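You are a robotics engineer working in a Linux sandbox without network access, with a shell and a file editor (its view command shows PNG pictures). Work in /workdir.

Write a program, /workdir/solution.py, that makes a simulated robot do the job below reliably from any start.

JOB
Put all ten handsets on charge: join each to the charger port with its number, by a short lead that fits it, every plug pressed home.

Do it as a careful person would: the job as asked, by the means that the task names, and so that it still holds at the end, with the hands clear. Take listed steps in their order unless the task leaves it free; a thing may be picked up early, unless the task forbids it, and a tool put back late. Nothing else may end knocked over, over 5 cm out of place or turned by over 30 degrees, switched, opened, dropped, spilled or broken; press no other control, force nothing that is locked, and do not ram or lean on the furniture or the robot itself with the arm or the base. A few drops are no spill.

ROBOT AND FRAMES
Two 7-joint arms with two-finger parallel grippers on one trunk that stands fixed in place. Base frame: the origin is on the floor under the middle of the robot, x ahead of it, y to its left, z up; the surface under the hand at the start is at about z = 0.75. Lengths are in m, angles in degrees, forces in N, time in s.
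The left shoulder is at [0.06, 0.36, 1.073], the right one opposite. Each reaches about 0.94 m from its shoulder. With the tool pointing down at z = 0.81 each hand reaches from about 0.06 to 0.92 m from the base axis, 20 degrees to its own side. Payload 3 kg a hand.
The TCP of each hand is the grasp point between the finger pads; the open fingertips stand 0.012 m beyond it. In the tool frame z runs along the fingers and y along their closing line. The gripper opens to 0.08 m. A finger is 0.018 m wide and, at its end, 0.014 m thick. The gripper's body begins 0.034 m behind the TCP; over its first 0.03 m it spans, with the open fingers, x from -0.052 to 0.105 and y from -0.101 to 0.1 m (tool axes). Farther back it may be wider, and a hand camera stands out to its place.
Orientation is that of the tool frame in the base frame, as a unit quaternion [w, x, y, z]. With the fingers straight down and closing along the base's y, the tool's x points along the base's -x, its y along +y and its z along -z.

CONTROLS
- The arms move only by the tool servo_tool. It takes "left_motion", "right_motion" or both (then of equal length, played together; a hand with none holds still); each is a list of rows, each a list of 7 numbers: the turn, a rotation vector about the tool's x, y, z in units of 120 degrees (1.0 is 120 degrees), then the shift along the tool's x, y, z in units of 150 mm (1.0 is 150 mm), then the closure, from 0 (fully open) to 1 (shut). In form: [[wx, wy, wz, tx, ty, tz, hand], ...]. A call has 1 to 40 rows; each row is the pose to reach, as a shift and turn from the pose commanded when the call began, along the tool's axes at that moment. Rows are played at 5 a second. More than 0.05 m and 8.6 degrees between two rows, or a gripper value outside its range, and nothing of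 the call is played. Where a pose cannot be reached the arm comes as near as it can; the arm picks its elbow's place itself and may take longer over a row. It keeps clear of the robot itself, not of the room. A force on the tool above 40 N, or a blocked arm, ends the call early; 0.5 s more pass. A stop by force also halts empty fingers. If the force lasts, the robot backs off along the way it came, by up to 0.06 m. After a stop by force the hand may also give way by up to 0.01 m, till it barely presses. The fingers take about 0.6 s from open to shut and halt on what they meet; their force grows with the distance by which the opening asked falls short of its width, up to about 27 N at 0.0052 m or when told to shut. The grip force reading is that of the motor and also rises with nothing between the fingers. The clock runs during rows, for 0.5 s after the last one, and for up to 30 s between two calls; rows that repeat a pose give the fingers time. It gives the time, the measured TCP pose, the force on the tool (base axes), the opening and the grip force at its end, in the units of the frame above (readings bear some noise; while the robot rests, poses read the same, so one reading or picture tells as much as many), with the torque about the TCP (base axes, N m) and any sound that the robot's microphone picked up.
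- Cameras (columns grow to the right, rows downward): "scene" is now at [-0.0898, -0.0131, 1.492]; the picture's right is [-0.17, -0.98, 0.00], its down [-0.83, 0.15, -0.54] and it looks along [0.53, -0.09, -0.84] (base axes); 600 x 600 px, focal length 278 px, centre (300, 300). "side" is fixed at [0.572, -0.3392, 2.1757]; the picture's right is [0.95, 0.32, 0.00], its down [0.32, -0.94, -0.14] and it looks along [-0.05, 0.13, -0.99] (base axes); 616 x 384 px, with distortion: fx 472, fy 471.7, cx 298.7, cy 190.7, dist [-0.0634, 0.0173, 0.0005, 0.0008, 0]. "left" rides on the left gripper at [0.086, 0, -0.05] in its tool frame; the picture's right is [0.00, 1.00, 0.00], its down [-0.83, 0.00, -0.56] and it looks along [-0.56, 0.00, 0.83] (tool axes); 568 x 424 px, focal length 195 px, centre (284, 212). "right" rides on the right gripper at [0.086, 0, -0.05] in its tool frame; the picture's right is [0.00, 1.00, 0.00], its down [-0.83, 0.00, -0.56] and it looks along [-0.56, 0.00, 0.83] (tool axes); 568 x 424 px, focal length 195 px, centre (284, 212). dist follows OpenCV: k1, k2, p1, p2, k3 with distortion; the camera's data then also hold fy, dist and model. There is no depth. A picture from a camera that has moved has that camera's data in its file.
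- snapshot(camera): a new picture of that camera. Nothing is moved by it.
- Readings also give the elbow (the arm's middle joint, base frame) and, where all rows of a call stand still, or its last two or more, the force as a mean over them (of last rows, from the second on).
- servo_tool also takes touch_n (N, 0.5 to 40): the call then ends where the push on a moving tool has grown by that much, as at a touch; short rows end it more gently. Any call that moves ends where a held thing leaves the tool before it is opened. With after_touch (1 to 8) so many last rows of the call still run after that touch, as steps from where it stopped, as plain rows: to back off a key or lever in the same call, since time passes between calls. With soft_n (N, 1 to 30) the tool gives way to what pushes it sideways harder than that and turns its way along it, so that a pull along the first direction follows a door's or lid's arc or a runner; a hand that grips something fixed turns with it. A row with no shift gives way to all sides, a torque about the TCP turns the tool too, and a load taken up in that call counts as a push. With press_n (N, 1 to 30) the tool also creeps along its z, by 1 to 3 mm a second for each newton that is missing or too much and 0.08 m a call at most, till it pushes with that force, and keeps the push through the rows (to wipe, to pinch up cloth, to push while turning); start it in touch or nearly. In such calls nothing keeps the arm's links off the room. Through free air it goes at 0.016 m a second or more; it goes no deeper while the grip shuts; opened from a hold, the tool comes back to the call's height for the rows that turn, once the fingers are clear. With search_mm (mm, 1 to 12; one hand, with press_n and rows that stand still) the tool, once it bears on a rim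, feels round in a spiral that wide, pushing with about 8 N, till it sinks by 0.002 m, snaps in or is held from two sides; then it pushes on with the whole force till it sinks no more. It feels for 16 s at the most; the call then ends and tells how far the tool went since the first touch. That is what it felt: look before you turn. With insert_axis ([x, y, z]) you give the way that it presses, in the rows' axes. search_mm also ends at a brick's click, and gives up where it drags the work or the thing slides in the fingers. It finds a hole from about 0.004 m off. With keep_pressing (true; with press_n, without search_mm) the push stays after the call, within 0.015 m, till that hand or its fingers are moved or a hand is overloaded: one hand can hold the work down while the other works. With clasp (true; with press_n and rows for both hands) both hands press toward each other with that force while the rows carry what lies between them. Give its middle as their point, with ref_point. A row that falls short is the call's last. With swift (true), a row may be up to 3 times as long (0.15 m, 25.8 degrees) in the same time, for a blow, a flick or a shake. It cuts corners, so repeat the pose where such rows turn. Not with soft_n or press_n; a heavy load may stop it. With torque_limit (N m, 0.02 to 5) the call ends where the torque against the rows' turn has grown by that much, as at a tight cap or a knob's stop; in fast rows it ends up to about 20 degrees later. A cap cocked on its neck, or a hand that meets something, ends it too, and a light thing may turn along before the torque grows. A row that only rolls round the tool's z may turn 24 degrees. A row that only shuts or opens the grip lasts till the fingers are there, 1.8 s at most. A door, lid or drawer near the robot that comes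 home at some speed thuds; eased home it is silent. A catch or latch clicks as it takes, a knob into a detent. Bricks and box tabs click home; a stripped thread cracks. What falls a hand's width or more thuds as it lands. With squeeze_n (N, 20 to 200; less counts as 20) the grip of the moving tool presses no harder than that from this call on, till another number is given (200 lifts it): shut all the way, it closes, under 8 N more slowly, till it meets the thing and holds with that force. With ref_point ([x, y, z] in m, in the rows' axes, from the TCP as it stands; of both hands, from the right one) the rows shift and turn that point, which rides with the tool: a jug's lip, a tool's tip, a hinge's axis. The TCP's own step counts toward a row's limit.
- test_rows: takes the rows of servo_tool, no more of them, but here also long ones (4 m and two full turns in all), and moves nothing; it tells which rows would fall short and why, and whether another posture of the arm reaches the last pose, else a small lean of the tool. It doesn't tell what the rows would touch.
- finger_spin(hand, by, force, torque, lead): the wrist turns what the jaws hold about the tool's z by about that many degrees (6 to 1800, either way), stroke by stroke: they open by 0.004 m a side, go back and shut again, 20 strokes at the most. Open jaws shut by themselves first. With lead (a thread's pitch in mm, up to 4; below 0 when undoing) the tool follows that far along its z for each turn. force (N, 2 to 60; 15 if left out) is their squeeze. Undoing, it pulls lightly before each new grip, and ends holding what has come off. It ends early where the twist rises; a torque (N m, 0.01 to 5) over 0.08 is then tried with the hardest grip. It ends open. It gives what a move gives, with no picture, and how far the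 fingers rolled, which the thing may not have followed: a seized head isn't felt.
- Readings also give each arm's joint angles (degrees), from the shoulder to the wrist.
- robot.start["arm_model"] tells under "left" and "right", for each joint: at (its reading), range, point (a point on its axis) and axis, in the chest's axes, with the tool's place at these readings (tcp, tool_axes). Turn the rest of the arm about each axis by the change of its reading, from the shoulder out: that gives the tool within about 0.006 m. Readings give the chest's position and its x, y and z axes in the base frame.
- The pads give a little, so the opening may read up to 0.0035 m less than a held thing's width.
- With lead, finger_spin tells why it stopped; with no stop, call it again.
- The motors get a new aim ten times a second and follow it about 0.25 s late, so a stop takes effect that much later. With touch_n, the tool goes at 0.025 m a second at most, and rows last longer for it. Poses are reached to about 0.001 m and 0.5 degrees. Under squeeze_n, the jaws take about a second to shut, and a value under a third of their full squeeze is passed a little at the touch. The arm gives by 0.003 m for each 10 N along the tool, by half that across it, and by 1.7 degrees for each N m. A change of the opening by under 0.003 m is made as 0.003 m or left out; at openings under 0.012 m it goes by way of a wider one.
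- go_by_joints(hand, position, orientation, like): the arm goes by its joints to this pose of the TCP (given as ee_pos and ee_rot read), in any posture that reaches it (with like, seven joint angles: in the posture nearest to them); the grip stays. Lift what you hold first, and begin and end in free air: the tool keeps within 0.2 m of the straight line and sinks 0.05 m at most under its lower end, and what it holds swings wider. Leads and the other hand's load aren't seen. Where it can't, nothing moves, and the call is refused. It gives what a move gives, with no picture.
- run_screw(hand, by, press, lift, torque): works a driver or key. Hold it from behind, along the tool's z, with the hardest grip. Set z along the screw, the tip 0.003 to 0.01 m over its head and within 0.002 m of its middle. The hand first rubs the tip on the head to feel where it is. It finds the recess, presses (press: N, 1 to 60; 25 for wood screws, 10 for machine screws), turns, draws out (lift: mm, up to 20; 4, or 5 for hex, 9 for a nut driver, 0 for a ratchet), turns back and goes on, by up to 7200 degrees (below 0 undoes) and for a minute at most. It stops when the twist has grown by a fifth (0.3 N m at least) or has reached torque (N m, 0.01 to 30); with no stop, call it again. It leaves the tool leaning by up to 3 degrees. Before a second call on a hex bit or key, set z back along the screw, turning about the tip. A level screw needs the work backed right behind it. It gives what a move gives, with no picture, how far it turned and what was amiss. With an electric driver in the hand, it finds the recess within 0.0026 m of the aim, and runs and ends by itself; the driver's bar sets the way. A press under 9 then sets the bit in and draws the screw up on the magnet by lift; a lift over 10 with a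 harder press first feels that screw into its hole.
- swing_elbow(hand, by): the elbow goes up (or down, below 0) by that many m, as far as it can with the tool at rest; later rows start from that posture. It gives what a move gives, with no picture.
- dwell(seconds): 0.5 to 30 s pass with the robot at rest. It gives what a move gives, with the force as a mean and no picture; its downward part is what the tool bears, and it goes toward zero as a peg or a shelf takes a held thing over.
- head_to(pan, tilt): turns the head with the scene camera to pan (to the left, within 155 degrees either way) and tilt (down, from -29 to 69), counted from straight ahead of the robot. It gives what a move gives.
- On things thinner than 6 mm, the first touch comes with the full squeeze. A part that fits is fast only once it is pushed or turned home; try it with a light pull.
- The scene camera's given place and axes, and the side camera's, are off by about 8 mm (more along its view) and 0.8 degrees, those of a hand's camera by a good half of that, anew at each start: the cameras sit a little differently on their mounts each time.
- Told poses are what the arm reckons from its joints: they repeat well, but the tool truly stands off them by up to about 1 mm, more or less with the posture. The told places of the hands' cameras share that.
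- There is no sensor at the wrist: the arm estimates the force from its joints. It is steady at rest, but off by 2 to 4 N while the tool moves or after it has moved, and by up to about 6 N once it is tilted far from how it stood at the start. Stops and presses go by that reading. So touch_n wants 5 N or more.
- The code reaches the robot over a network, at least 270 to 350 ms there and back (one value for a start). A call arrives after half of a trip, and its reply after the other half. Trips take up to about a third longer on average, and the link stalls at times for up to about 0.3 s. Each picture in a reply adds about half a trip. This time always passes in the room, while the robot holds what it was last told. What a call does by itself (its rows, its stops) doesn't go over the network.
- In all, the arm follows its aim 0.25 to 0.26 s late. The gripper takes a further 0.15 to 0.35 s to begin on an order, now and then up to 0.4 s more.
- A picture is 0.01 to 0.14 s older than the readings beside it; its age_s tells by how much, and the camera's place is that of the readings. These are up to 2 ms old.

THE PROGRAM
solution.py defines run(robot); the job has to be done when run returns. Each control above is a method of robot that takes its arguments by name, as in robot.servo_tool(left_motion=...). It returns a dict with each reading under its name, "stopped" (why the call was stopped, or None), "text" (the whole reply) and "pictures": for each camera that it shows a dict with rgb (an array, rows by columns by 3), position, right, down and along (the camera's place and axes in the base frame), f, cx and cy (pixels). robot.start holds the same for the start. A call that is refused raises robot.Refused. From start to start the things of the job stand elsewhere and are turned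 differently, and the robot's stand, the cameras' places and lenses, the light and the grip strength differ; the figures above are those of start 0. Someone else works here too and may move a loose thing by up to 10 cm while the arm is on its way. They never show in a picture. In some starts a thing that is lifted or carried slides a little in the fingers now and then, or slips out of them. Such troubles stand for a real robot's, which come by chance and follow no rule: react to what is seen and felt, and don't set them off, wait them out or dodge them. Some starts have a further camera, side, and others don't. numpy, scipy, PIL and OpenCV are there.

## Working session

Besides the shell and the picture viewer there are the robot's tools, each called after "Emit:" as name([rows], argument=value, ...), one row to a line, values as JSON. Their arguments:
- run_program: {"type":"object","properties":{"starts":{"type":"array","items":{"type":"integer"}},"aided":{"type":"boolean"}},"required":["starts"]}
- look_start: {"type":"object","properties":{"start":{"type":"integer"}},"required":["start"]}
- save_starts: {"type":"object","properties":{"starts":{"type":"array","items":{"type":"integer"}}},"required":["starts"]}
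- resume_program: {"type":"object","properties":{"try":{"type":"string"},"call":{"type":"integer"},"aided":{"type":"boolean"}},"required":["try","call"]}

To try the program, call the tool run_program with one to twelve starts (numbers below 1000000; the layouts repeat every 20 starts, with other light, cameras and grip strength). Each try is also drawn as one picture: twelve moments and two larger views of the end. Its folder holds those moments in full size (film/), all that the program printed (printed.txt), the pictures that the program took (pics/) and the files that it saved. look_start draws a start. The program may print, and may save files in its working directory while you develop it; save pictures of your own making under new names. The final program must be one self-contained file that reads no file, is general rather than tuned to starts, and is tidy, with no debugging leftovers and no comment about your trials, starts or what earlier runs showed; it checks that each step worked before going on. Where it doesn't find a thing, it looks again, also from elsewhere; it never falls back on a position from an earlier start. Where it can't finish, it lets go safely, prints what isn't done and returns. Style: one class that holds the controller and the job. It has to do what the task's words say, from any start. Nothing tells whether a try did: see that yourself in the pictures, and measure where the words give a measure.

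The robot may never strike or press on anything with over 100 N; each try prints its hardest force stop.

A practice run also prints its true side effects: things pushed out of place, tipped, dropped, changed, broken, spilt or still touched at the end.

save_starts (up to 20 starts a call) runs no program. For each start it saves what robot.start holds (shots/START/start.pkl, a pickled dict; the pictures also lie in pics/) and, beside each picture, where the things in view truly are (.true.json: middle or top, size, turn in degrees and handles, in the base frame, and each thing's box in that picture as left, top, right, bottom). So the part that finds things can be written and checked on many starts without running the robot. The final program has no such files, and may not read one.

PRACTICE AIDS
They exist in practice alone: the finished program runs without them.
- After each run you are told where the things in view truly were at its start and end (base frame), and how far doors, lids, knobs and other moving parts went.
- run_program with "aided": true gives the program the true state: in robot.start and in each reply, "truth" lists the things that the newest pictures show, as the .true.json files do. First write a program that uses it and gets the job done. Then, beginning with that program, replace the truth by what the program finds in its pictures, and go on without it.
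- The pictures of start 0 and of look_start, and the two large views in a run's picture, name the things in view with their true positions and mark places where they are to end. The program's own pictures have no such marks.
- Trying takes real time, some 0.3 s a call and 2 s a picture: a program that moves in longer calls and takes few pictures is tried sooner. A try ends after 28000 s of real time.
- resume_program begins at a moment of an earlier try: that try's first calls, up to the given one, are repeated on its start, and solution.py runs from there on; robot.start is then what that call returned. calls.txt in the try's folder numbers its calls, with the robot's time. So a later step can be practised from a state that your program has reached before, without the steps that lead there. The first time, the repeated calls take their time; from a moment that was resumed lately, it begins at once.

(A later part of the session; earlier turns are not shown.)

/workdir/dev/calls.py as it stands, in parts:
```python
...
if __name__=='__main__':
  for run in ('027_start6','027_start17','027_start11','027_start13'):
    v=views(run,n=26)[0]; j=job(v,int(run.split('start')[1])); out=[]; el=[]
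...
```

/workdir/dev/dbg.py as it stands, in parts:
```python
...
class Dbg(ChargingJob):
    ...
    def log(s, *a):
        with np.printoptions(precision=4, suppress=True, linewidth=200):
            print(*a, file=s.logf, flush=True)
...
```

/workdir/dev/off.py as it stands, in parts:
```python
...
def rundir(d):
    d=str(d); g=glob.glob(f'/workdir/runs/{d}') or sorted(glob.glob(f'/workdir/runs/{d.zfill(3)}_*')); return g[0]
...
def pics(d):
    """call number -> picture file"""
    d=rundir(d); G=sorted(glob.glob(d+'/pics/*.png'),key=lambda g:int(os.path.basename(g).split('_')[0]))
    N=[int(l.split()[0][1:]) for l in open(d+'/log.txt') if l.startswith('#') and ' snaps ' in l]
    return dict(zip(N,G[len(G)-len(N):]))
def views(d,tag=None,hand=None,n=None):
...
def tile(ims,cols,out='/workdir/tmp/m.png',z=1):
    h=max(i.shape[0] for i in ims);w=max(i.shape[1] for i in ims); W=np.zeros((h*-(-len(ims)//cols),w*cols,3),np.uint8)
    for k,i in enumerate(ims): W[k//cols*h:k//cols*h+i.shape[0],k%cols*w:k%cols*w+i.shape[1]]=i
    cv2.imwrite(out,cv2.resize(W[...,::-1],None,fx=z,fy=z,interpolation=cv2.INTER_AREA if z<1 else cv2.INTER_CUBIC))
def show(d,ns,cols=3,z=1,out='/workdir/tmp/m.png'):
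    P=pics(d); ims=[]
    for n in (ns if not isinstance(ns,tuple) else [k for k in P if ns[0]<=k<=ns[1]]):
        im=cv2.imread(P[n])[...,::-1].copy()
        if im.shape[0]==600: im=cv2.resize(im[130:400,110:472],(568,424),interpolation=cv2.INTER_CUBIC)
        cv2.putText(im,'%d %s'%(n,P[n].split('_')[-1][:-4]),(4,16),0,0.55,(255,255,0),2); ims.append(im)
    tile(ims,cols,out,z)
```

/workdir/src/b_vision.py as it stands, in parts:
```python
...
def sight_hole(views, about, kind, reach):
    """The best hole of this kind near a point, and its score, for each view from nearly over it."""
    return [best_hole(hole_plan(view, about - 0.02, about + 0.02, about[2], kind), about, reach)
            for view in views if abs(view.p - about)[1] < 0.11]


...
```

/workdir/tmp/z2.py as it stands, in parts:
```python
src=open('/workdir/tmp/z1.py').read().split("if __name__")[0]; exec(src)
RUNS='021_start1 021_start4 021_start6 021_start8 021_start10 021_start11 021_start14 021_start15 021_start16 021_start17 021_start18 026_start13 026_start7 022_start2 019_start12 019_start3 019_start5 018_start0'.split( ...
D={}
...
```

```bash
cd /workdir; cat > tmp/i1.py <<'E'
exec(open('/workdir/dev/off.py').read())
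import ast
for run in sorted(glob.glob('/workdir/runs/031_*')):
    name = os.path.basename(run)
    V = views(name, 'inspect')
    if not V: continue
    st = pickle.load(open(sorted(glob.glob(run + '/s*.pkl'))[-1], 'rb'))
    ends = [l.strip() for l in open(run + '/log.txt') if l.startswith('< ENDS')]
    groups = [V[i:i + 4] for i in range(0, len(V), 4)]
    for g, e in zip(groups, ends):
        print(name, [v.n for v in g], e)
        for what in ('port', 'socket'):
            row = []
            for s in st['slots']:
                H = sight_hole(g, getattr(s, what), 'wide' if what == 'port' else s.colour, 0.003)
                row.append('/'.join('%d' % (100 * sc) for _, sc in H))
            print('   %6s' % what, ' | '.join('%-9s' % r for r in row))
E
python3 tmp/i1.py
```

```text
031_start40 [443, 445, 448, 450] < ENDS [0, 0, 0, 0, 2, 0, 2, 2, 2, 2] {'snap': 10}
     port 29        | 10/37     | 9/45      | 7/39/38   | 21/0      | 41/43     | 18/16/11  | 0/0       | 12/0      | 1        
   socket 39        | 10/51     | 38/63     | 0/45/42   | 0/0       | 71/74     | 13/8/0    | 0/-7      | 0/20      | 2        
031_start40 [837, 839, 842, 844] < ENDS [2, 2, 2, 2, 2, 2, 2, 2, 2, 2] {'snap': 20}
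     port -13       | 0/14      | 0/0       | -1/-2/-15 | 49/16     | 0/-4      | 21/9/21   | 0/0       | 0/0       | -1       
   socket 0         | 26/0      | 0/0       | 5/-16/0   | 5/12      | -15/0     | 7/0/0     | 0/-5      | 0/25      | -3       
031_start42 [543, 545, 548, 550] < ENDS [0, 0, 0, 0, 2, 0, 2, 2, 2, 2] {'snap': 10, 'thud': 1}
     port 29        | 13/49     | 30/47     | 2/50/48   | 19/17     | 20/60     | 11/0/14   | 0/-1      | 6/15      | 0        
   socket 56        | 17/92     | 54/87     | -8/76/74  | 11/0      | 58/101    | 8/0/0     | 0/-6      | 0/0       | 0        
031_start42 [950, 952, 955, 957] < ENDS [2, 2, 2, 2, 2, 2, 2, 2, 2, 2] {'snap': 20, 'thud': 1}
     port 0         | 28/14     | 0/0       | 0/6/0     | 13/0      | 0/0       | 23/6/10   | 0/-3      | 0/22      | 0        
   socket -16       | 27/4      | 3/3       | 0/-14/0   | 5/0       | 0/1       | 11/0/32   | -17/-7    | 16/14     | -7       
031_start45 [383, 385, 388, 390] < ENDS [0, 0, 0, 0, 2, 0, 2, 2, 2, 2] {'snap': 10}
     port 35        | 19/39     | 20/49     | 17/45/42  | 17/5      | 0/41      | 0/0/11    | 0/0       | 0/29      | 0        
   socket 34        | 11/59     | 43/70     | -5/59/55  | 0/10      | 80/83     | 0/5/0     | 0/-2      | 0/16      | 0        
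031_start45 [791, 793, 796, 798] < ENDS [2, 2, 2, 2, 2, 2, 2, 2, 2, 2] {'snap': 20, 'pop': 1}
     port 5         | 16/10     | -1/-6     | 9/44/47   | 0/11      | 0/0       | 12/11/11  | 0/0       | 0/0       | 0        
   socket 0         | 0/12      | 7/2       | 0/-11/0   | 6/0       | 0/0       | 0/0/14    | -4/-4     | 22/12     | -9       
031_start47 [377, 379, 382, 384] < ENDS [0, 0, 0, 0, 2, 0, 2, 2, 2, 2] {'snap': 10}
     port 22        | 7/32      | 24/44     | 39/40     | 34/10     | 52/41     | 19/0      | 0/4       | 0/0       | 6        
   socket 19        | 3/51      | 25/56     | 39/41     | 9/0       | 82/67     | 18/5      | 8/0       | 0/0       | -10      
031_start47 [828, 830, 833, 835] < ENDS [2, 2, 2, 2, 2, 2, 2, 2, 2, 2] {'snap': 20, 'pop': 1}
     port 2         | 24/0      | -4/0      | 38/37     | 0/0       | 6/14      | 19/0/0    | 0/0       | 0/0       | 10       
   socket 0         | 17/0      | -1/-5     | -2/1      | 13/0      | -5/-1     | 8/10/7    | 5/-6      | 0/0       | -10      
031_start48 [500, 502, 505, 507] < ENDS [0, 0, 0, 0, 2, 0, 2, 1, 2, 2] {'snap': 9, 'thud': 1}
     port 17        | 0/22      | 15/26     | 0/26/20   | 23/0      | 58/24     | 22/0      | 0/-3      | 23/15     | 0        
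   socket 22        | 11/27     | 31/34     | -14/27/16 | 0/4       | 106/38    | 28/7      | 60/99     | 9/28      | -6       
031_start48 [1056, 1058, 1061, 1063] < ENDS [2, 2, 2, 2, 2, 2, 2, 1, 2, 2] {'snap': 19, 'thud': 1}
     port -1        | 20/10     | -1/0      | 1/-5/-8   | 13/15     | 0/0       | 25/0      | 0/-14     | 13/16     | 0        
   socket -7        | 7/7       | 0/-1      | -16/-15/0 | 0/0       | -8/0      | 25/18     | 61/94     | 13/34     | -8       
031_start50 [355, 357, 360, 362] < ENDS [0, 0, 0, 0, 2, 0, 2, 2, 2, 2] {'snap': 10}
     port 31        | 15/42     | 31/51     | 11/44/20  | 17/0      | 50/48     | 15/0/11   | 0/0       | 0/12      | -3       
   socket 27        | 4/61      | 31/72     | -8/60/55  | 10/6      | 92/83     | 14/0/0    | 2/-3      | 21/30     | 0        
```

```bash
cd /workdir; dev/lg.sh 031_start50 150 | tail -42; python3 tmp/y4.py 031_start50 031_start48 2>&1 | tail -20
```

```text
120 pick [right <w wide 0.78 (0.289,0.108) 258 c56> w151 w073 [801.7+]
153 pick [left <w white 0.87 (0.326,-0.163) 95 c45> w109 w112 [926.5+]
176 wide [<slot 7>]
183 fetch [<b wide 0.86 (0.459,-0.417) 79 c56> right]
199 pick [right <b wide 0.88 (0.299,-0.036) 243 c22> w154 w073 [806.8+]
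226 pick [left <b black 0.86 (0.297,-0.062) 93 c43> w101 w101 [898.6+]
249 wide [<slot 8>]
252 pick [right <w wide 0.83 (0.307,0.039) 249 c56> w154 w073 [801.1+]
278 pick [left <w white 0.89 (0.332,-0.097) 94 c44> w118 w112 [927.1+]
301 wide [<slot 5>]
304 pick [right <b wide 0.89 (0.549,0.162) 294 c56> w151 w073 [802.1+]
330 pick [left <b black 0.90 (0.333,0.021) 90 c43> w104 w104 [898.7+]
362 wide [<slot 6>]
365 fetch [<w wide 0.85 (0.456,0.125) 284 c56> right]
381 pick [right <w wide 0.90 (0.307,-0.034) 273 c56> w154 w073 [803.5+]
407 pick [left <w white 0.88 (0.325,-0.006) 95 c44> w109 w112 [927.7+]
430 wide [<slot 2>]
437 fetch [<b wide 0.74 (0.587,-0.363) 92 c56> right]
461 fetch [<b black 0.68 (0.598,-0.462) 22 c30> right]
478 fetch [<b wide 0.88 (0.336,-0.141) 247 c56> right]
495 pick [right <b wide 0.89 (0.300,-0.036) 246 c49> w151 w073 [801.6+]
521 pick [left <b black 0.87 (0.317,0.068) 70 c9> w101 w101 [906.0 2,5,-1] [902.3 -3,5,-2] [R884.8] [885.6 -5,-4,-3]
554 !!! press_home the plug did not go home
555 set_down [right <slot 2>]
   #563  p=[0.3074, 0.0364, 1.0601] w=0.0801 F=[1.8, 1.4, -0.9]  heard: thud
567 lay_out [<slot 2> <b black edge 0.75 (0.391,0.117) 352 c3>]
582 lay_out [<slot 2> <b black edge 0.80 (0.350,0.054) 63 c4>]
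597 lay_anew [<slot 2> -0.115]
   #603  p=[0.3143, 0.1403, 1.1081] w=0.0073 F=[1.8, -0.3, -0.3]  heard: pop [798.0+]
613 lay_out [<slot 2> <b black edge 0.77 (0.388,0.095) 348 c3>]
630 lay_anew [<slot 2> -0.065]
   #636  p=[0.3638, 0.1401, 1.109] w=0.0073 F=[1.0, -0.2, 0.2]  heard: pop [805.3+]
646 lay_out [<slot 2> <b black edge 0.76 (0.394,0.107) 338 c4>]
658 !!! small the free end does not come to lie within reach
666 lay_out [<slot 2> <b black edge 0.77 (0.342,0.060) 64 c4>]
680 lay_out [<slot 2> <b black edge 0.82 (0.355,0.028) 109 c4>]
694 lay_anew [<slot 2> -0.115]
   #700  p=[0.3138, 0.1395, 1.1094] w=0.0073 F=[1.9, 1.1, -0.5]  heard: pop [797.0+]
710 lay_out [<slot 2> <b black edge 0.77 (0.376,0.097) 349 c4>]
725 lay_anew [<slot 2> -0.065]
   #731  p=[0.3621, 0.1399, 1.1083] w=0.0076 F=[1.6, -1.5, -0.6]  heard: pop [797.1+]
741 lay_out [<slot 2> <b black edge 0.75 (0.400,0.095) 344 c3>]
1_start50 106 180 w 101 101 f [-0.1 24.2] [ 0.4  0.8 24.8][ 0  0 -7]+
1_start50 244 180 w 101 101 f [ 0.5 24.3] [ 0.9  1.3 24.6][ 0  0 -7]+
1_start50 348 180 w 104 104 f [ 0.1 23.9] [-0.5  0.2 24.7][ 0  0 -7]+
1_start50 539 180 w 101 101 f [ 0.3 23.9] [ 3.3  6.1 32. ][ 2  5 -1] [-2.8  5.  28.3][-3  5 -2] R[-1.1  1.9 10.8]
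1_start48 90 180 w 073 073 f [ 0.9 24.5] [ 1.8 -0.2 22.4][ 0  0 -7]+
1_start48 248 180 w 122 124 f [ 0.8 24.5] [-1.4  0.3 24. ][ -3   0 -10]+
1_start48 492 180 w 103 103 f [ 0.7 24.6] [-0.2  0.5 23.4][ 0  0 -7]+
1_start48 694 180 w 121 125 f [-0.2 24.6] [ 0.  -1.4 23.5][  0  -2 -10]+
```

```bash
cd /workdir; awk '/^#519 /{f=1} f{print} /^#566 /{exit}' runs/031_start50/log.txt | cut -c1-215; python3 - <<'E'
exec(open('/workdir/dev/off.py').read())
P=pics('031_start50'); print([k for k in P if 515<k<620])
show('031_start50',[k for k in P if 515<k<615][:9],3,0.8)
E
```

```text
#519 t=1172.4 r=1607 servo left_=9 | p=[0.3761, 0.0798, 1.0608] w=0.0322 F=[1.3, 0.9, 0.5] q=[22, -12, 14, 131, 15, 78, 30] 
#520 t=1173.9 r=1608 servo left_=3 | p=[0.3753, 0.0805, 0.9538] w=0.0322 F=[1.5, -0.2, 0.1] q=[22, -3, 15, 139, 14, 61, 29] 
#521 t=1173.9 r=1609 snaps camer=left 
<< find_free_end <b black 0.87 (0.3177,0.0681) 70 c9> [None None]
>> pick [left <b black 0.87 (0.3177,0.0681) 70 c9> 0.900]
>>> look_closely [left <b black 0.87 (0.3177,0.0681) 70 c9> <>]
#522 t=1176.5 r=1611 servo left_=3 | p=[0.3751, 0.0806, 1.0598] w=0.0322 F=[1.3, 0.2, -0.4] q=[22, -12, 14, 131, 14, 77, 30] 
#523 t=1179.9 r=1613 go_by hand=left | p=[0.3187, 0.07, 1.0603] w=0.0322 F=[1.4, -0.5, 0.2] q=[39, -28, 9, 148, 5, 60, -65] 
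#524 t=1181.9 r=1614 servo left_=5 | p=[0.3172, 0.0699, 0.838] w=0.0322 F=[0.5, 0.0, 0.5] q=[37, 3, 11, 158, -2, 18, -60] 
#525 t=1181.9 r=1615 snaps camer=left 
<<< look_closely <b black 0.80 (0.3176,0.0663) 71 c6> [None None]
#526 t=1184.6 r=1619 servo left_=4 | p=[0.318, 0.0679, 0.7834] w=0.0202 F=[0.0, 0.2, -0.3] q=[40, 15, 6, 156, -11, 9, -52] 
#527 t=1186.9 r=1622 servo touch=14 left_=7 | p=[0.3188, 0.0682, 0.7635] w=0.0202 F=[0.7, -1.1, 0.0] q=[42, 19, 4, 155, -12, 6, -51] 
#528 t=1188.5 r=1624 servo left_=1 | p=[0.3189, 0.0684, 0.7636] w=0.0101 F=[0.8, -0.9, 0.2] q=[42, 19, 4, 155, -12, 6, -51] 
<< pick True [<held black face [-0.0025  0.      0.0096] w 0.0101> None]
#529 t=1192.1 r=1630 servo left_=10 | p=[0.3414, 0.059, 0.8846] w=0.0101 F=[-1.0, -2.7, -1.5] q=[-52, 29, 94, 155, 100, 7, -154] 
>> hand_over [left]
#530 t=1195.2 r=1634 go_by hand=right | p=[0.3414, -0.016, 1.0601] w=0.0322 F=[0.7, 0.6, -0.1] q=[57, -27, -9, 157, 61, 28, -93] 
#531 t=1197.7 r=1638 servo right=8 | p=[0.3419, 0.025, 0.9051] w=0.0322 F=[1.5, 0.3, 0.0] q=[66, 2, -13, 148, 106, 27, -136] 
#532 t=1199.3 r=1641 servo touch=10 right=3 | p=[0.3409, 0.0336, 0.8964] w=0.0322 F=[0.9, 1.0, -0.1] q=[66, 4, -13, 146, 107, 28, -137] 
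#533 t=1200.8 r=1643 servo right=1 | p=[0.341, 0.0335, 0.8966] w=0.0101 F=[1.1, 1.0, 0.1] q=[66, 4, -13, 146, 107, 28, -137] 
#534 t=1202.2 r=1645 servo left_=1 | p=[0.3411, 0.0587, 0.8845] w=0.0322 F=[-1.2, -2.2, -0.9] q=[-52, 29, 94, 155, 100, 7, -154] 
#535 t=1204.3 r=1649 servo left_=6 | p=[0.3415, 0.1197, 0.9883] w=0.0322 F=[-0.4, -2.1, -0.9] q=[-115, 37, 145, 170, 47, 23, -100] 
#536 t=1205.7 r=1650 servo left_=2 | p=[0.3563, 0.1068, 1.0607] w=0.0322 F=[-1.4, -1.9, -0.7] q=[-121, 42, 152, 165, 36, 32, -84] 
#537 t=1211.1 r=1658 go_by hand=left | p=[0.3596, 0.3999, 1.4006] w=0.0322 F=[0.8, -0.1, 0.6] q=[-5, -34, -1, 101, -1, 113, -57] 
<< hand_over None [None <held black face [ 0.0003 -0.      0.0239] w 0.0101>]
#538 t=1215.4 r=1664 servo right=16 | p=[0.5079, -0.0201, 0.9594] w=0.0101 F=[-0.6, 1.7, -1.4] q=[62, 11, -25, 123, 7, 47, 32] 
>> press_home [right [ 0.5078 -0.02    0.874 ] 180]
#539 t=1215.4 r=1665 snaps camer=right 
#540 t=1218.4 r=1669 servo right=8 | p=[0.5086, -0.0203, 0.9149] w=0.0101 F=[-1.7, 0.9, 0.2] q=[60, 16, -24, 124, 10, 42, 30] 
#541 t=1236.3 r=1701 servo right=10 press=20 searc=5 | p=[0.5111, -0.0139, 0.906] w=0.0101 F=[-4.3, 1.1, 5.9] q=[59, 18, -22, 123, 10, 41, 31]  the right : [0.002, 0.0052, -0.0007]
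#542 t=1237.4 r=1703 servo right=1 | p=[0.5118, -0.015, 0.9061] w=0.0101 F=[-2.0, 1.9, 2.3] q=[59, 18, -22, 123, 10, 41, 31] 
#543 t=1238.9 r=1705 servo right=3 | p=[0.5117, -0.0149, 0.9177] w=0.0101 F=[-0.4, 0.9, -1.0] q=[59, 16, -22, 123, 9, 42, 32] 
#544 t=1240.2 r=1706 servo right=2 | p=[0.5083, -0.0203, 0.9154] w=0.0101 F=[0.8, 2.0, -0.5] q=[62, 14, -24, 129, 2, 32, 37] 
#545 t=1258.3 r=1738 servo right=10 press=10 searc=5 | p=[0.505, -0.015, 0.9023] w=0.0101 F=[-3.1, -0.9, 9.0] q=[62, 16, -23, 129, 2, 30, 39]  the right : [-0.0029, 0.0046, -0.0021]
#546 t=1259.4 r=1740 servo right=1 | p=[0.5055, -0.0149, 0.9025] w=0.0101 F=[-2.0, 0.3, 2.9] q=[61, 16, -23, 129, 2, 30, 39] 
#547 t=1261.0 r=1742 servo right=2 | p=[0.5074, -0.0202, 0.9027] w=0.0101 F=[-0.6, 1.7, -0.5] q=[61, 16, -23, 129, 2, 30, 38] 
#548 t=1264.9 r=1749 servo right=15 press=22 | p=[0.5067, -0.0181, 0.8848] w=0.0104 F=[-6.0, 0.8, 21.3] q=[59, 18, -21, 130, 3, 28, 37] 
#549 t=1266.1 r=1751 servo right=1 | p=[0.5067, -0.0191, 0.885] w=0.0104 F=[-2.9, 2.5, 3.5] q=[59, 18, -21, 130, 3, 28, 37] 
#550 t=1268.4 r=1755 servo right=7 | p=[0.5066, -0.0194, 0.9165] w=0.0104 F=[-1.6, 2.1, -0.7] q=[60, 14, -22, 129, 0, 32, 38] 
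#551 t=1269.7 r=1757 servo right=2 | p=[0.5095, -0.0201, 0.915] w=0.0104 F=[-0.2, 1.6, -0.9] q=[53, 18, -18, 118, 14, 52, 27] 
#552 t=1288.6 r=1791 servo right=10 press=10 searc=5 | p=[0.5045, -0.0235, 0.8856] w=0.0104 F=[5.1, 1.4, 8.2] q=[52, 20, -16, 121, 13, 46, 28]  the right : [-0.0053, -0.0039, -0.0034]
#553 t=1289.7 r=1792 servo right=1 | p=[0.5016, -0.0234, 0.8853] w=0.0104 F=[2.7, 2.2, 2.2] q=[52, 20, -16, 121, 13, 46, 27] 
#554 t=1292.0 r=1796 servo right=7 | p=[0.5007, -0.0233, 0.918] w=0.0104 F=[0.3, 1.9, -0.6] q=[52, 16, -16, 121, 11, 50, 29] 
!!! SETBACK in press_home the plug did not go home
> recover [<slot 2>]
#555 t=1293.1 r=1798 servo left_=1 | p=[0.36, 0.3999, 1.4003] w=0.0322 F=[1.2, -0.9, 1.0] q=[-5, -34, -1, 101, -1, 113, -57] 
>> set_down [right <slot 2>]
#556 t=1297.6 r=1806 servo right=18 | p=[0.3067, 0.1008, 0.8704] w=0.0104 F=[1.1, -0.5, -0.5] q=[62, 13, 0, 137, 122, 22, -144] 
#557 t=1299.0 r=1808 servo right=2 | p=[0.3066, 0.0994, 0.8392] w=0.0104 F=[1.8, 0.0, -0.3] q=[65, 18, -4, 136, 126, 26, -149] 
#558 t=1300.9 r=1811 servo touch=14 right=4 | p=[0.3064, 0.1004, 0.8203] w=0.0104 F=[2.6, 0.7, -0.7] q=[66, 21, -4, 135, 128, 27, -152] 
#559 t=1302.4 r=1812 servo right=1 | p=[0.3063, 0.1006, 0.8204] w=0.0232 F=[2.6, 0.8, -0.7] q=[66, 21, -4, 135, 128, 27, -152] 
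#560 t=1304.1 r=1815 servo right=1 | p=[0.3063, 0.1006, 0.8204] w=0.0801 F=[2.6, 0.8, -0.7] q=[66, 21, -4, 135, 128, 27, -152] 
#561 t=1305.2 r=1816 servo right=1 | p=[0.3063, 0.1006, 0.8204] w=0.0801 F=[2.5, 0.8, -0.7] q=[66, 21, -4, 135, 128, 27, -152] 
#562 t=1307.1 r=1819 servo right=5 | p=[0.3068, 0.0374, 0.884] w=0.0801 F=[1.3, 1.4, -1.6] q=[62, 4, -5, 148, 117, 26, -144] 
#563 t=1308.8 r=1821 servo right=4 | p=[0.3074, 0.0364, 1.0601] w=0.0801 F=[1.8, 1.4, -0.9] q=[58, -23, -1, 154, 68, 24, -91]  heard: thud
#564 t=1312.7 r=1825 go_by hand=right | p=[0.3603, -0.3998, 1.3995] w=0.0801 F=[-0.2, 0.9, -0.3] q=[-5, -34, -2, 101, -1, 113, -56] 
> plug_in_small [<slot 2>]
>> find_free_end [<slot 2>]
#565 t=1315.8 r=1826 go_by hand=left | p=[0.3751, 0.0803, 1.0599] w=0.0322 F=[1.0, 0.2, 1.1] q=[28, -12, 8, 131, 13, 77, 31] 
#566 t=1317.3 r=1827 servo left_=3 | p=[0.3759, 0.0799, 0.9539] w=0.0322 F=[1.1, 0.2, 0.8] q=[28, -3, 9, 138, 14, 61, 28] 
[521, 525, 539, 567, 571, 582, 586, 597, 606, 613, 618]
```

View /workdir/tmp/m.png

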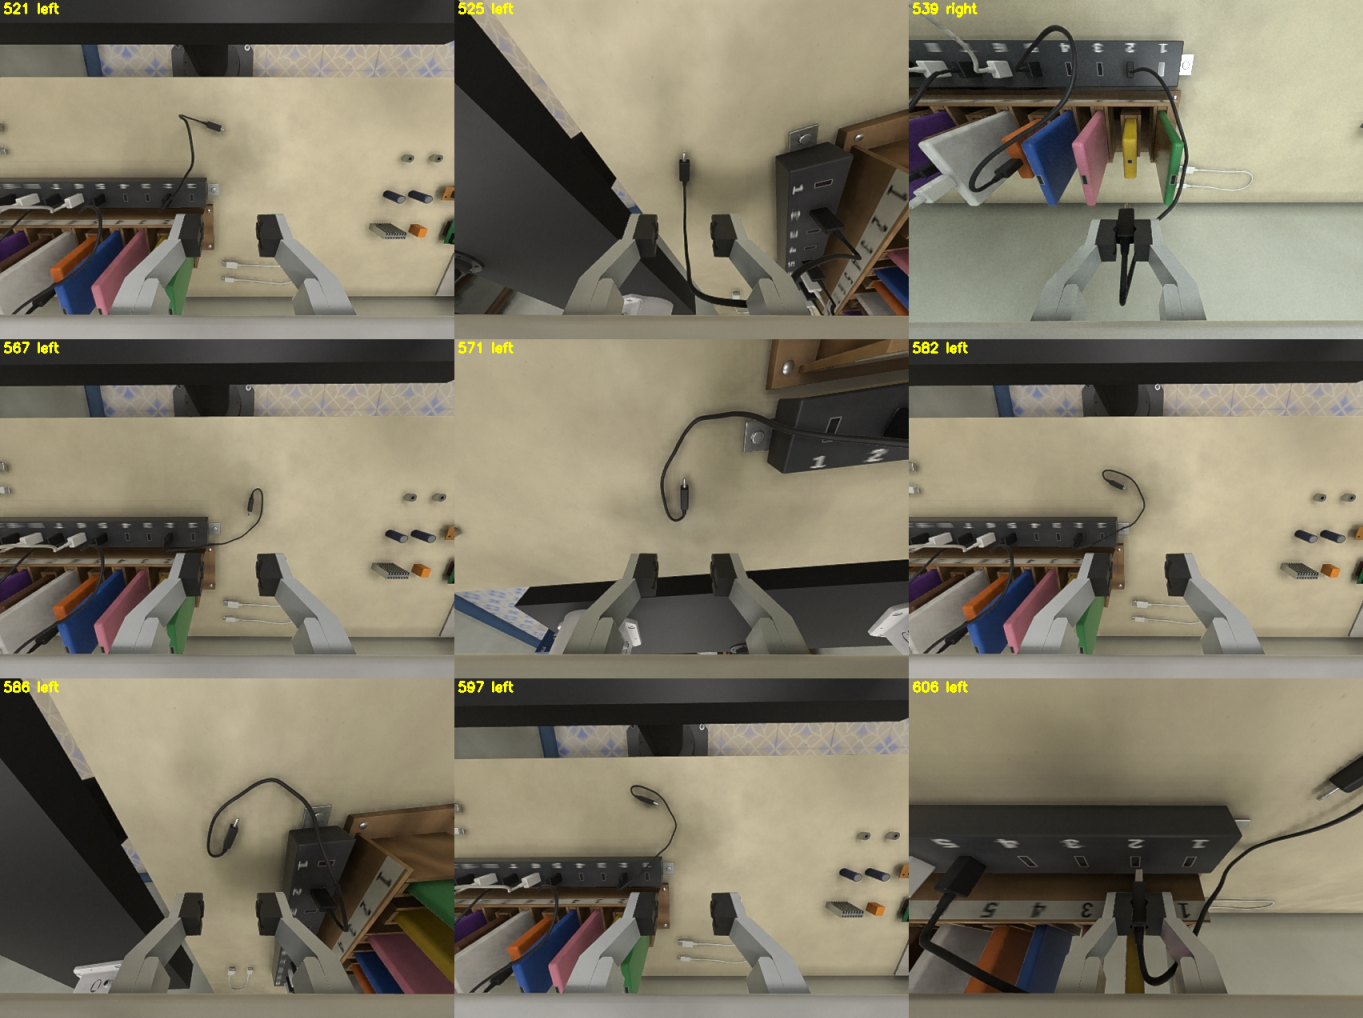

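```bash
cd /workdir; cat tmp/y4.py; python3 tmp/y4.py 031_start50 031_start48 031_start40 031_start42 031_start45 031_start47
```

```text
exec(open('/workdir/dev/off.py').read())
# outcome table of white insertions, with crops
rows=[]; ims=[]
for run in sys.argv[1:]:
    L=open(rundir(run)+'/log.txt').read().split('\n'); P=pics(run)
    for i,l in enumerate(L):
        m=re.match(r'>+ press_home \[right \[\s*(\S+)\s+(\S+)\s+0.874\s*\] (\d+)',l)
        if not m: continue
        hole=np.array([float(m[1]),float(m[2]),0.874]); n=int(L[i+1].split()[0][1:])
        pk=[x for x in L[:i] if re.match(r'<+ pick',x)][-1]; ho=[x for x in L[:i] if re.match(r'<+ hand_over',x)][-1]
        res=[]
        for x in L[i+2:i+30]:
            if not x.startswith('#'): break
            if 'press=' in x:
                p=np.array(eval(re.search(r'p=(\[.*?\])',x)[1])); d=re.search(r' : (\[.*?\])',x)
                res.append('%s%s%s%s'%('' if 'searc' in x else 'R',np.round((p-hole)*1000,1),np.round(np.array(eval(d[1]))*1000).astype(int) if d else '','+' if 'snap' in x else ''))
        st=pickle.load(open(sorted(f for f in glob.glob(rundir(run)+'/s*.pkl') if int(f[-8:-4])<n)[-1],'rb')); h=st['held']['right']
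        print(run[2:],n,m[3],'w',re.findall(r'w ([\d.]+)',pk)[0][3:],re.findall(r'w ([\d.]+)',ho)[0][3:],'f',np.round(h.face[[0,2]]*1000,1),*res[:3])
        im=cv2.imread(P[n])[...,::-1][225:385,234:334]; im=cv2.resize(im,None,fx=2.1,fy=2.1,interpolation=cv2.INTER_CUBIC)
        cv2.putText(im,'%s %d %s'%(run[9:],n,'ok' if '+' in res[0] else 'BAD' if '+' not in ''.join(res) else 'late'),(2,14),0,0.5,(255,255,0),2); ims.append(im)
tile(ims[:32],8)
1_start50 106 180 w 101 101 f [-0.1 24.2] [ 0.4  0.8 24.8][ 0  0 -7]+
1_start50 244 180 w 101 101 f [ 0.5 24.3] [ 0.9  1.3 24.6][ 0  0 -7]+
1_start50 348 180 w 104 104 f [ 0.1 23.9] [-0.5  0.2 24.7][ 0  0 -7]+
1_start50 539 180 w 101 101 f [ 0.3 23.9] [ 3.3  6.1 32. ][ 2  5 -1] [-2.8  5.  28.3][-3  5 -2] R[-1.1  1.9 10.8]
1_start48 90 180 w 073 073 f [ 0.9 24.5] [ 1.8 -0.2 22.4][ 0  0 -7]+
1_start48 248 180 w 122 124 f [ 0.8 24.5] [-1.4  0.3 24. ][ -3   0 -10]+
1_start48 492 180 w 103 103 f [ 0.7 24.6] [-0.2  0.5 23.4][ 0  0 -7]+
1_start48 694 180 w 121 125 f [-0.2 24.6] [ 0.  -1.4 23.5][  0  -2 -10]+
1_start40 105 180 w 102 104 f [ 0.3 24.8] [ 1.2  0.3 23.5][ 1  0 -7]+
1_start40 303 180 w 102 102 f [-0.2 24. ] [-0.8  1.  23.1][-1  0 -7]+
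1_start40 435 180 w 102 102 f [-0.3 24.3] [ 0.1  0.6 23.1][ 0  0 -7]+
1_start40 592 180 w 102 104 f [ 0.7 23.3] [ 0.   1.2 22.2][ 0  1 -7]+
1_start42 106 180 w 100 100 f [ 0.3 24.3] [-1.6  0.7 24.7][-2  0 -9]+
1_start42 240 180 w 119 122 f [ 0.8 24.3] [-2.6  2.3 24.2][-4  2 -9]+
1_start42 535 180 w 100 100 f [-0.3 23.7] [-0.8  0.6 22.6][ 0  0 -7]+
1_start42 700 180 w 100 100 f [-0.6 24.4] [-1.1  1.6 25.4][ 0  0 -7]+
1_start45 105 180 w 100 100 f [-0.9 23.8] [-0.4 -0.1 23. ][ 0  0 -7]+
1_start45 237 180 w 100 100 f [ 0.2 24.4] [ 1.4  0.6 22.6][ 0  0 -7]+
1_start45 376 180 w 100 100 f [ 0.2 25.5] [ 0.5  0.  23.7][ 0  0 -7]+
1_start45 544 180 w 118 122 f [-0.9 24.7] [-3.5  1.6 23.8][ -3   1 -10]+
1_start47 105 180 w 099 099 f [ 0.1 23.8] [ 0.8  0.6 22.4][ 1  0 -7]+
1_start47 234 180 w 120 123 f [ 0.2 24.3] [-0.3 -0.1 24.6][-1 -1 -9]+
1_start47 370 180 w 099 099 f [ 0.7 24.3] [ 0.1  0.2 23.1][-1  0 -7]+
1_start47 538 180 w 117 117 f [-0.3 23.9] [-0.9  0.8 23.1][-1  0 -7]+
```

View /workdir/tmp/m.png

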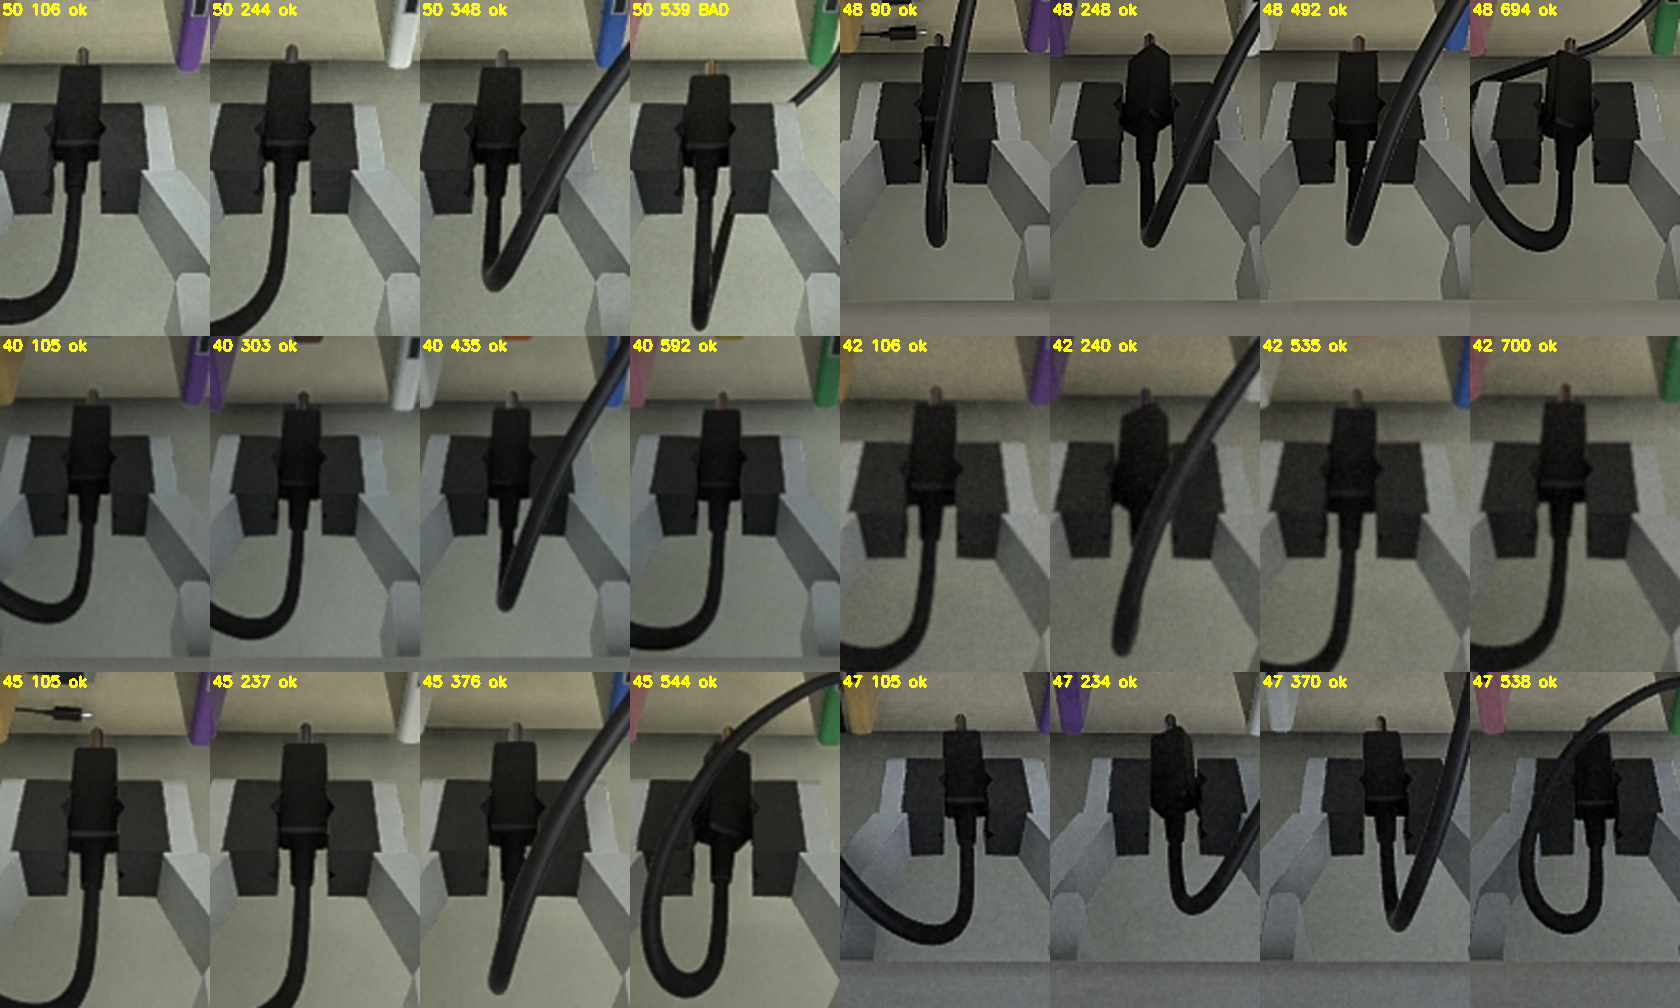

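```bash
cd /workdir; cat > tmp/p1.py <<'E'
import glob,re,os,numpy as np,collections
C=collections.Counter()
import sys
for run in sorted(glob.glob('/workdir/runs/0*')):
    if int(os.path.basename(run)[:3])<int(sys.argv[1]) or not os.path.exists(run+'/log.txt'): continue
    L=open(run+'/log.txt').read().split('\n')
    for i,l in enumerate(L):
        m=re.match(r'>+ press_home \[(\w+) \[\s*(\S+)\s+(\S+)\s+(\S+)\s*\] (\d+)',l)
        if not m: continue
        hole=np.array([float(m[2]),float(m[3]),float(m[4])]); kind={0.779:'wide',0.874:'black',0.902:'white'}[round(hole[2],3)]
        res=[];w=None
        for x in L[i+1:i+40]:
            if not x.startswith('#'): break
            if 'press=' in x:
                w=w or re.search(r' w=([\d.]+)',x)[1][3:]
                p=np.array(eval(re.search(r'p=(\[.*?\])',x)[1])); d=re.search(r' : (\[.*?\])',x)
                res.append('%s(%s)%s%s'%('R' if 'searc' not in x else 'S' if 'STOP' in x else 'T',' '.join('%.0f'%v for v in (p-hole)*1000),'%.1f'%(-1000*eval(d[1])[2]) if d else '','+' if 'snap' in x else ''))
                if 'snap' in x: break
        if not res: continue
        ok='first' if '+' in res[0] else 'late' if '+' in res[-1] else 'BAD'
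        C[kind,ok]+=1
        if ok!='first': print(os.path.basename(run).replace('start',''),L[i+1].split()[0],kind,m[5],w,ok,*res)
print(sorted(C.items()))
E
python3 tmp/p1.py 25
```

```text
026_10 #640 black 180 103 late T(-7 1 27)3.2 R(-7 2 26) S(-5 4 27)3.7 R(-2 3 21)+
026_13 #400 black 180 102 BAD T(3 5 30)3.4 R(7 5 15) T(6 -2 12)-0.2 T(4 -3 16)1.0 T(7 0 12)-0.1 T(4 -3 18)0.5 T(2 -6 12)-0.3
026_6 #226 wide 180 073 late S(-9 -1 27)4.2 R(-8 -1 23)+
026_6 #368 wide 180 070 late S(-6 -0 27)5.9 R(-5 -1 25)+
026_7 #503 white 270 110 late T(1 4 26)2.7 R(2 4 22)+
026_7 #648 black 180 101 BAD T(6 3 30)2.6 R(9 2 27) T(-1 -5 28)-0.3 T(7 3 28)2.6 R(10 3 27) T(8 -2 23)-0.0 T(3 0 28)1.9 R(3 1 27) T(0 -6 20)-0.0
027_11 #79 wide 180 074 late S(-6 1 25)4.6 R(-3 1 21)+
027_11 #274 wide 180 074 late S(-5 1 24)7.0 R(-4 0 20)+
027_11 #358 wide 180 074 late S(-9 -0 27)3.5 R(-5 -0 22)+
027_13 #176 white 270 112 BAD T(2 -5 26)2.0 R(2 -2 23) T(-4 -6 23)1.7 S(0 11 11)11.6 T(4 7 13)5.4 T(2 10 19)4.0 R(3 10 12) T(-4 0 18)1.0 T(-2 -2 14)1.4 T(-2 7 13)3.8
027_13 #242 white 180 058 late T(-0 1 28)2.4 R(0 1 23)+
027_13 #292 wide 180 071 late S(-4 2 27)2.6 R(-3 2 22)+
027_13 #596 black 180 102 late S(2 -1 23)7.0 R(2 1 22)+
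027_17 #142 white 270 112 late T(-1 -3 28)4.5 R(-1 -0 24)+
027_17 #730 white 270 116 BAD T(-5 -1 29)3.2 S(3 -2 24)6.8 R(4 4 19) T(-9 -2 14)1.2 S(2 -6 12)10.5 T(-10 0 14)-0.3 S(-3 -5 13)10.0 T(-3 -6 13)1.4 T(-5 -8 12)2.9
027_17 #798 white 270 116 late T(-4 1 28)3.0 R(-3 3 23)+
027_17 #921 white 270 125 late T(-5 1 30)1.6 S(1 -8 14)16.0 T(3 -1 27)2.2 R(3 -4 22)+
027_6 #499 wide 180 070 late S(-6 0 27)6.9 R(-3 -0 25)+
029_1 #166 white 270 112 BAD T(-3 -4 28)5.3 S(-1 3 24)6.2 R(0 -2 21) T(3 8 14)-0.0
029_1 #579 white 270 112 BAD T(-5 -3 27)4.2 S(-2 3 23)5.8 R(-0 1 22) T(-3 1 17)4.6 R(-3 -0 17)
029_1 #920 white 270 112 BAD T(-3 -4 28)4.2 S(-2 5 23)7.0 R(-1 2 14) S(-0 3 14)8.5
029_1 #993 white 180 061 late T(-3 -3 23)2.6 R(1 -1 20)+
029_1 #1119 white 270 112 late T(-2 -3 30)3.5 R(-3 3 27) T(-1 -5 27)3.1 R(-1 -1 22)+
029_1 #1376 wide 180 074 late S(-7 1 29)2.4 R(-5 1 24)+
029_12 #384 white 270 111 late T(-5 -5 29)3.0 S(-1 5 16)14.9 T(-3 2 27)2.9 R(-2 5 22)+
029_19 #506 wide 180 074 late S(-7 0 22)2.7 R(-6 -0 21) S(-4 0 23)2.5 R(-2 0 17)+
029_19 #619 black 180 101 BAD T(-1 4 30)3.5 R(3 5 28) T(-6 4 28)1.8 R(1 5 27) T(-2 -4 28)1.5
029_19 #722 wide 180 070 late S(-9 1 29)4.0 R(-4 -0 25)+
029_19 #868 wide 180 070 late S(-6 0 25)5.5 R(-7 0 23)+
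029_19 #929 white 270 124 late T(-4 6 30)0.9 T(-1 -2 26)4.2 R(-0 1 22)+
029_3 #600 wide 180 083 late S(-1 2 27)-1.3 T(-7 4 33)-2.3 T(1 2 36)2.9 R(-3 1 28)+
029_3 #721 wide 180 075 BAD S(-6 2 27)0.9 S(-7 1 23)2.1 R(-7 1 23) S(-4 2 27)1.8 R(-2 1 26)
029_3 #782 wide 180 080 late S(-5 0 22)6.8 R(-4 -1 20)+
029_3 #921 white 270 060 BAD T(-5 4 32)1.6
029_4 #165 white 270 112 BAD T(-1 -7 28)5.6 R(-2 0 30) S(-1 6 24)6.0 R(1 4 23) S(2 6 12)11.1
029_4 #651 white 270 111 BAD S(2 -13 12)20.0 T(-0 -5 12)0.5 T(-4 2 13)-0.0
029_4 #693 white 180 060 late T(0 -3 29)2.2 R(2 -2 27) T(-1 -3 26)3.3 R(0 -2 24)+
029_4 #796 white 270 112 late T(-2 -2 27)3.9 R(-1 1 22)+
029_4 #910 white 270 060 BAD T(-1 -1 30)4.6 R(-1 1 29)
029_9 #105 black 180 102 late T(6 -3 28)2.5 R(2 -1 24)+
029_9 #705 white 270 112 late T(-5 3 28)2.1 R(-3 2 24)+
031_40 #179 white 246 112 BAD T(-3 -8 29)2.7 R(1 2 24) S(-0 5 14)9.1 S(4 5 24)5.8 R(4 3 23)
031_40 #225 white 180 060 late T(2 -2 28)3.4 R(1 1 24)+
031_40 #666 white 270 112 late T(-1 -1 26)3.8 R(1 1 22)+
031_42 #310 white 259 111 BAD T(-2 -6 31)1.8 R(1 3 30) T(-5 -3 30)1.2 S(5 -3 24)5.8
031_42 #356 white 252 111 BAD T(-5 4 32)1.6 R(2 2 30) T(-7 -4 30)0.5 S(1 -6 24)5.7 R(4 0 20)
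031_42 #888 white 259 111 BAD T(-0 -3 31)1.7 R(1 2 30) T(-5 -1 29)0.3 S(1 -3 24)5.2 R(3 2 21)
031_45 #593 wide 180 070 late S(-5 1 31)2.6 R(-4 1 26)+
031_47 #587 wide 180 069 late S(-8 1 28)5.1 R(-5 1 24)+
031_47 #728 wide 180 069 late S(-4 2 27)3.2 R(-5 2 24)+
031_47 #773 white 256 123 BAD T(-1 -7 32)0.8 S(-3 4 26)6.1 R(-1 3 16) S(-1 3 17)9.6 R(-0 1 15)
031_48 #146 wide 180 074 late S(-5 0 26)5.5 R(-1 -1 23)+
031_48 #322 white 259 113 BAD T(-3 -3 28)1.6 R(1 2 27) T(-4 -2 27)1.3 S(-0 -3 21)5.4 R(2 3 16)
031_48 #759 white 270 113 late T(-2 7 26)3.1 R(1 0 22)+
031_48 #874 white 266 113 late T(-5 -2 30)1.8 R(1 3 22)+
031_48 #988 white 263 113 BAD T(0 -3 30)2.3 R(1 3 26) T(-3 -0 27)1.4 S(1 -7 15)10.7
031_50 #539 black 180 101 BAD T(3 6 32)0.7 T(-3 5 28)2.1 R(-1 2 11) T(-3 -3 12)3.4
[(('black', 'BAD'), 4), (('black', 'first'), 72), (('black', 'late'), 3), (('white', 'BAD'), 16), (('white', 'first'), 90), (('white', 'late'), 16), (('wide', 'BAD'), 1), (('wide', 'first'), 180), (('wide', 'late'), 17)]
```

```bash
cd /workdir; cat > tmp/p2.py <<'E'
exec(open('/workdir/dev/off.py').read())
ims=[]
for run,n in [('026_start10',640),('026_start13',400),('026_start7',648),('027_start13',596),('029_start19',619),('029_start9',105),('031_start50',539)]:
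    P=pics(run); L=open(rundir(run)+'/log.txt').read().split('\n')
    good=[int(L[i+1].split()[0][1:]) for i,l in enumerate(L) if re.match(r'>+ press_home \[right \[\s*(\S+)\s+(\S+)\s+0.874',l)]
    g=[k for k in good if k!=n][0]
    a=cv2.imread(P[n])[...,::-1][205:405,224:344]; b=cv2.imread(P[g])[...,::-1][205:405,224:344]
    im=cv2.resize(np.vstack([a,b]),None,fx=2,fy=2,interpolation=cv2.INTER_CUBIC)
    cv2.putText(im,'%s %d'%(run[9:],n),(2,14),0,0.5,(255,255,0),2); ims.append(im)
    i=[i for i,l in enumerate(L) if l.startswith('#%d '%n)][0]
    print(run,n,[x for x in L[:i] if re.match(r'<+ look_closely',x)][-1][:70],[x for x in L[:i] if re.match(r'>+ plug_in_small',x)][-1])
tile(ims,7)
E
python3 tmp/p2.py
```

```text
026_start10 640 <<< look_closely <b black 0.75 (0.3229,0.0806) 79 c9> [None None] > plug_in_small [<slot 2>]
026_start13 400 <<< look_closely <b black 0.89 (0.4142,-0.0094) 148 c9> [None None] > plug_in_small [<slot 5>]
026_start7 648 <<< look_closely <b black 0.83 (0.3396,-0.0550) 175 c25> [None None] > plug_in_small [<slot 5>]
027_start13 596 <<< look_closely <b black 0.75 (0.3381,0.0727) 164 c9> [None None] > plug_in_small [<slot 2>]
029_start19 619 <<< look_closely <b black 0.79 (0.3794,0.2008) 77 c7> [None None] > plug_in_small [<slot 2>]
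029_start9 105 <<< look_closely <b black 0.82 (0.3111,-0.1532) 95 c8> [None None] > plug_in_small [<slot 9>]
031_start50 539 <<< look_closely <b black 0.80 (0.3176,0.0663) 71 c6> [None None] > plug_in_small [<slot 2>]
```

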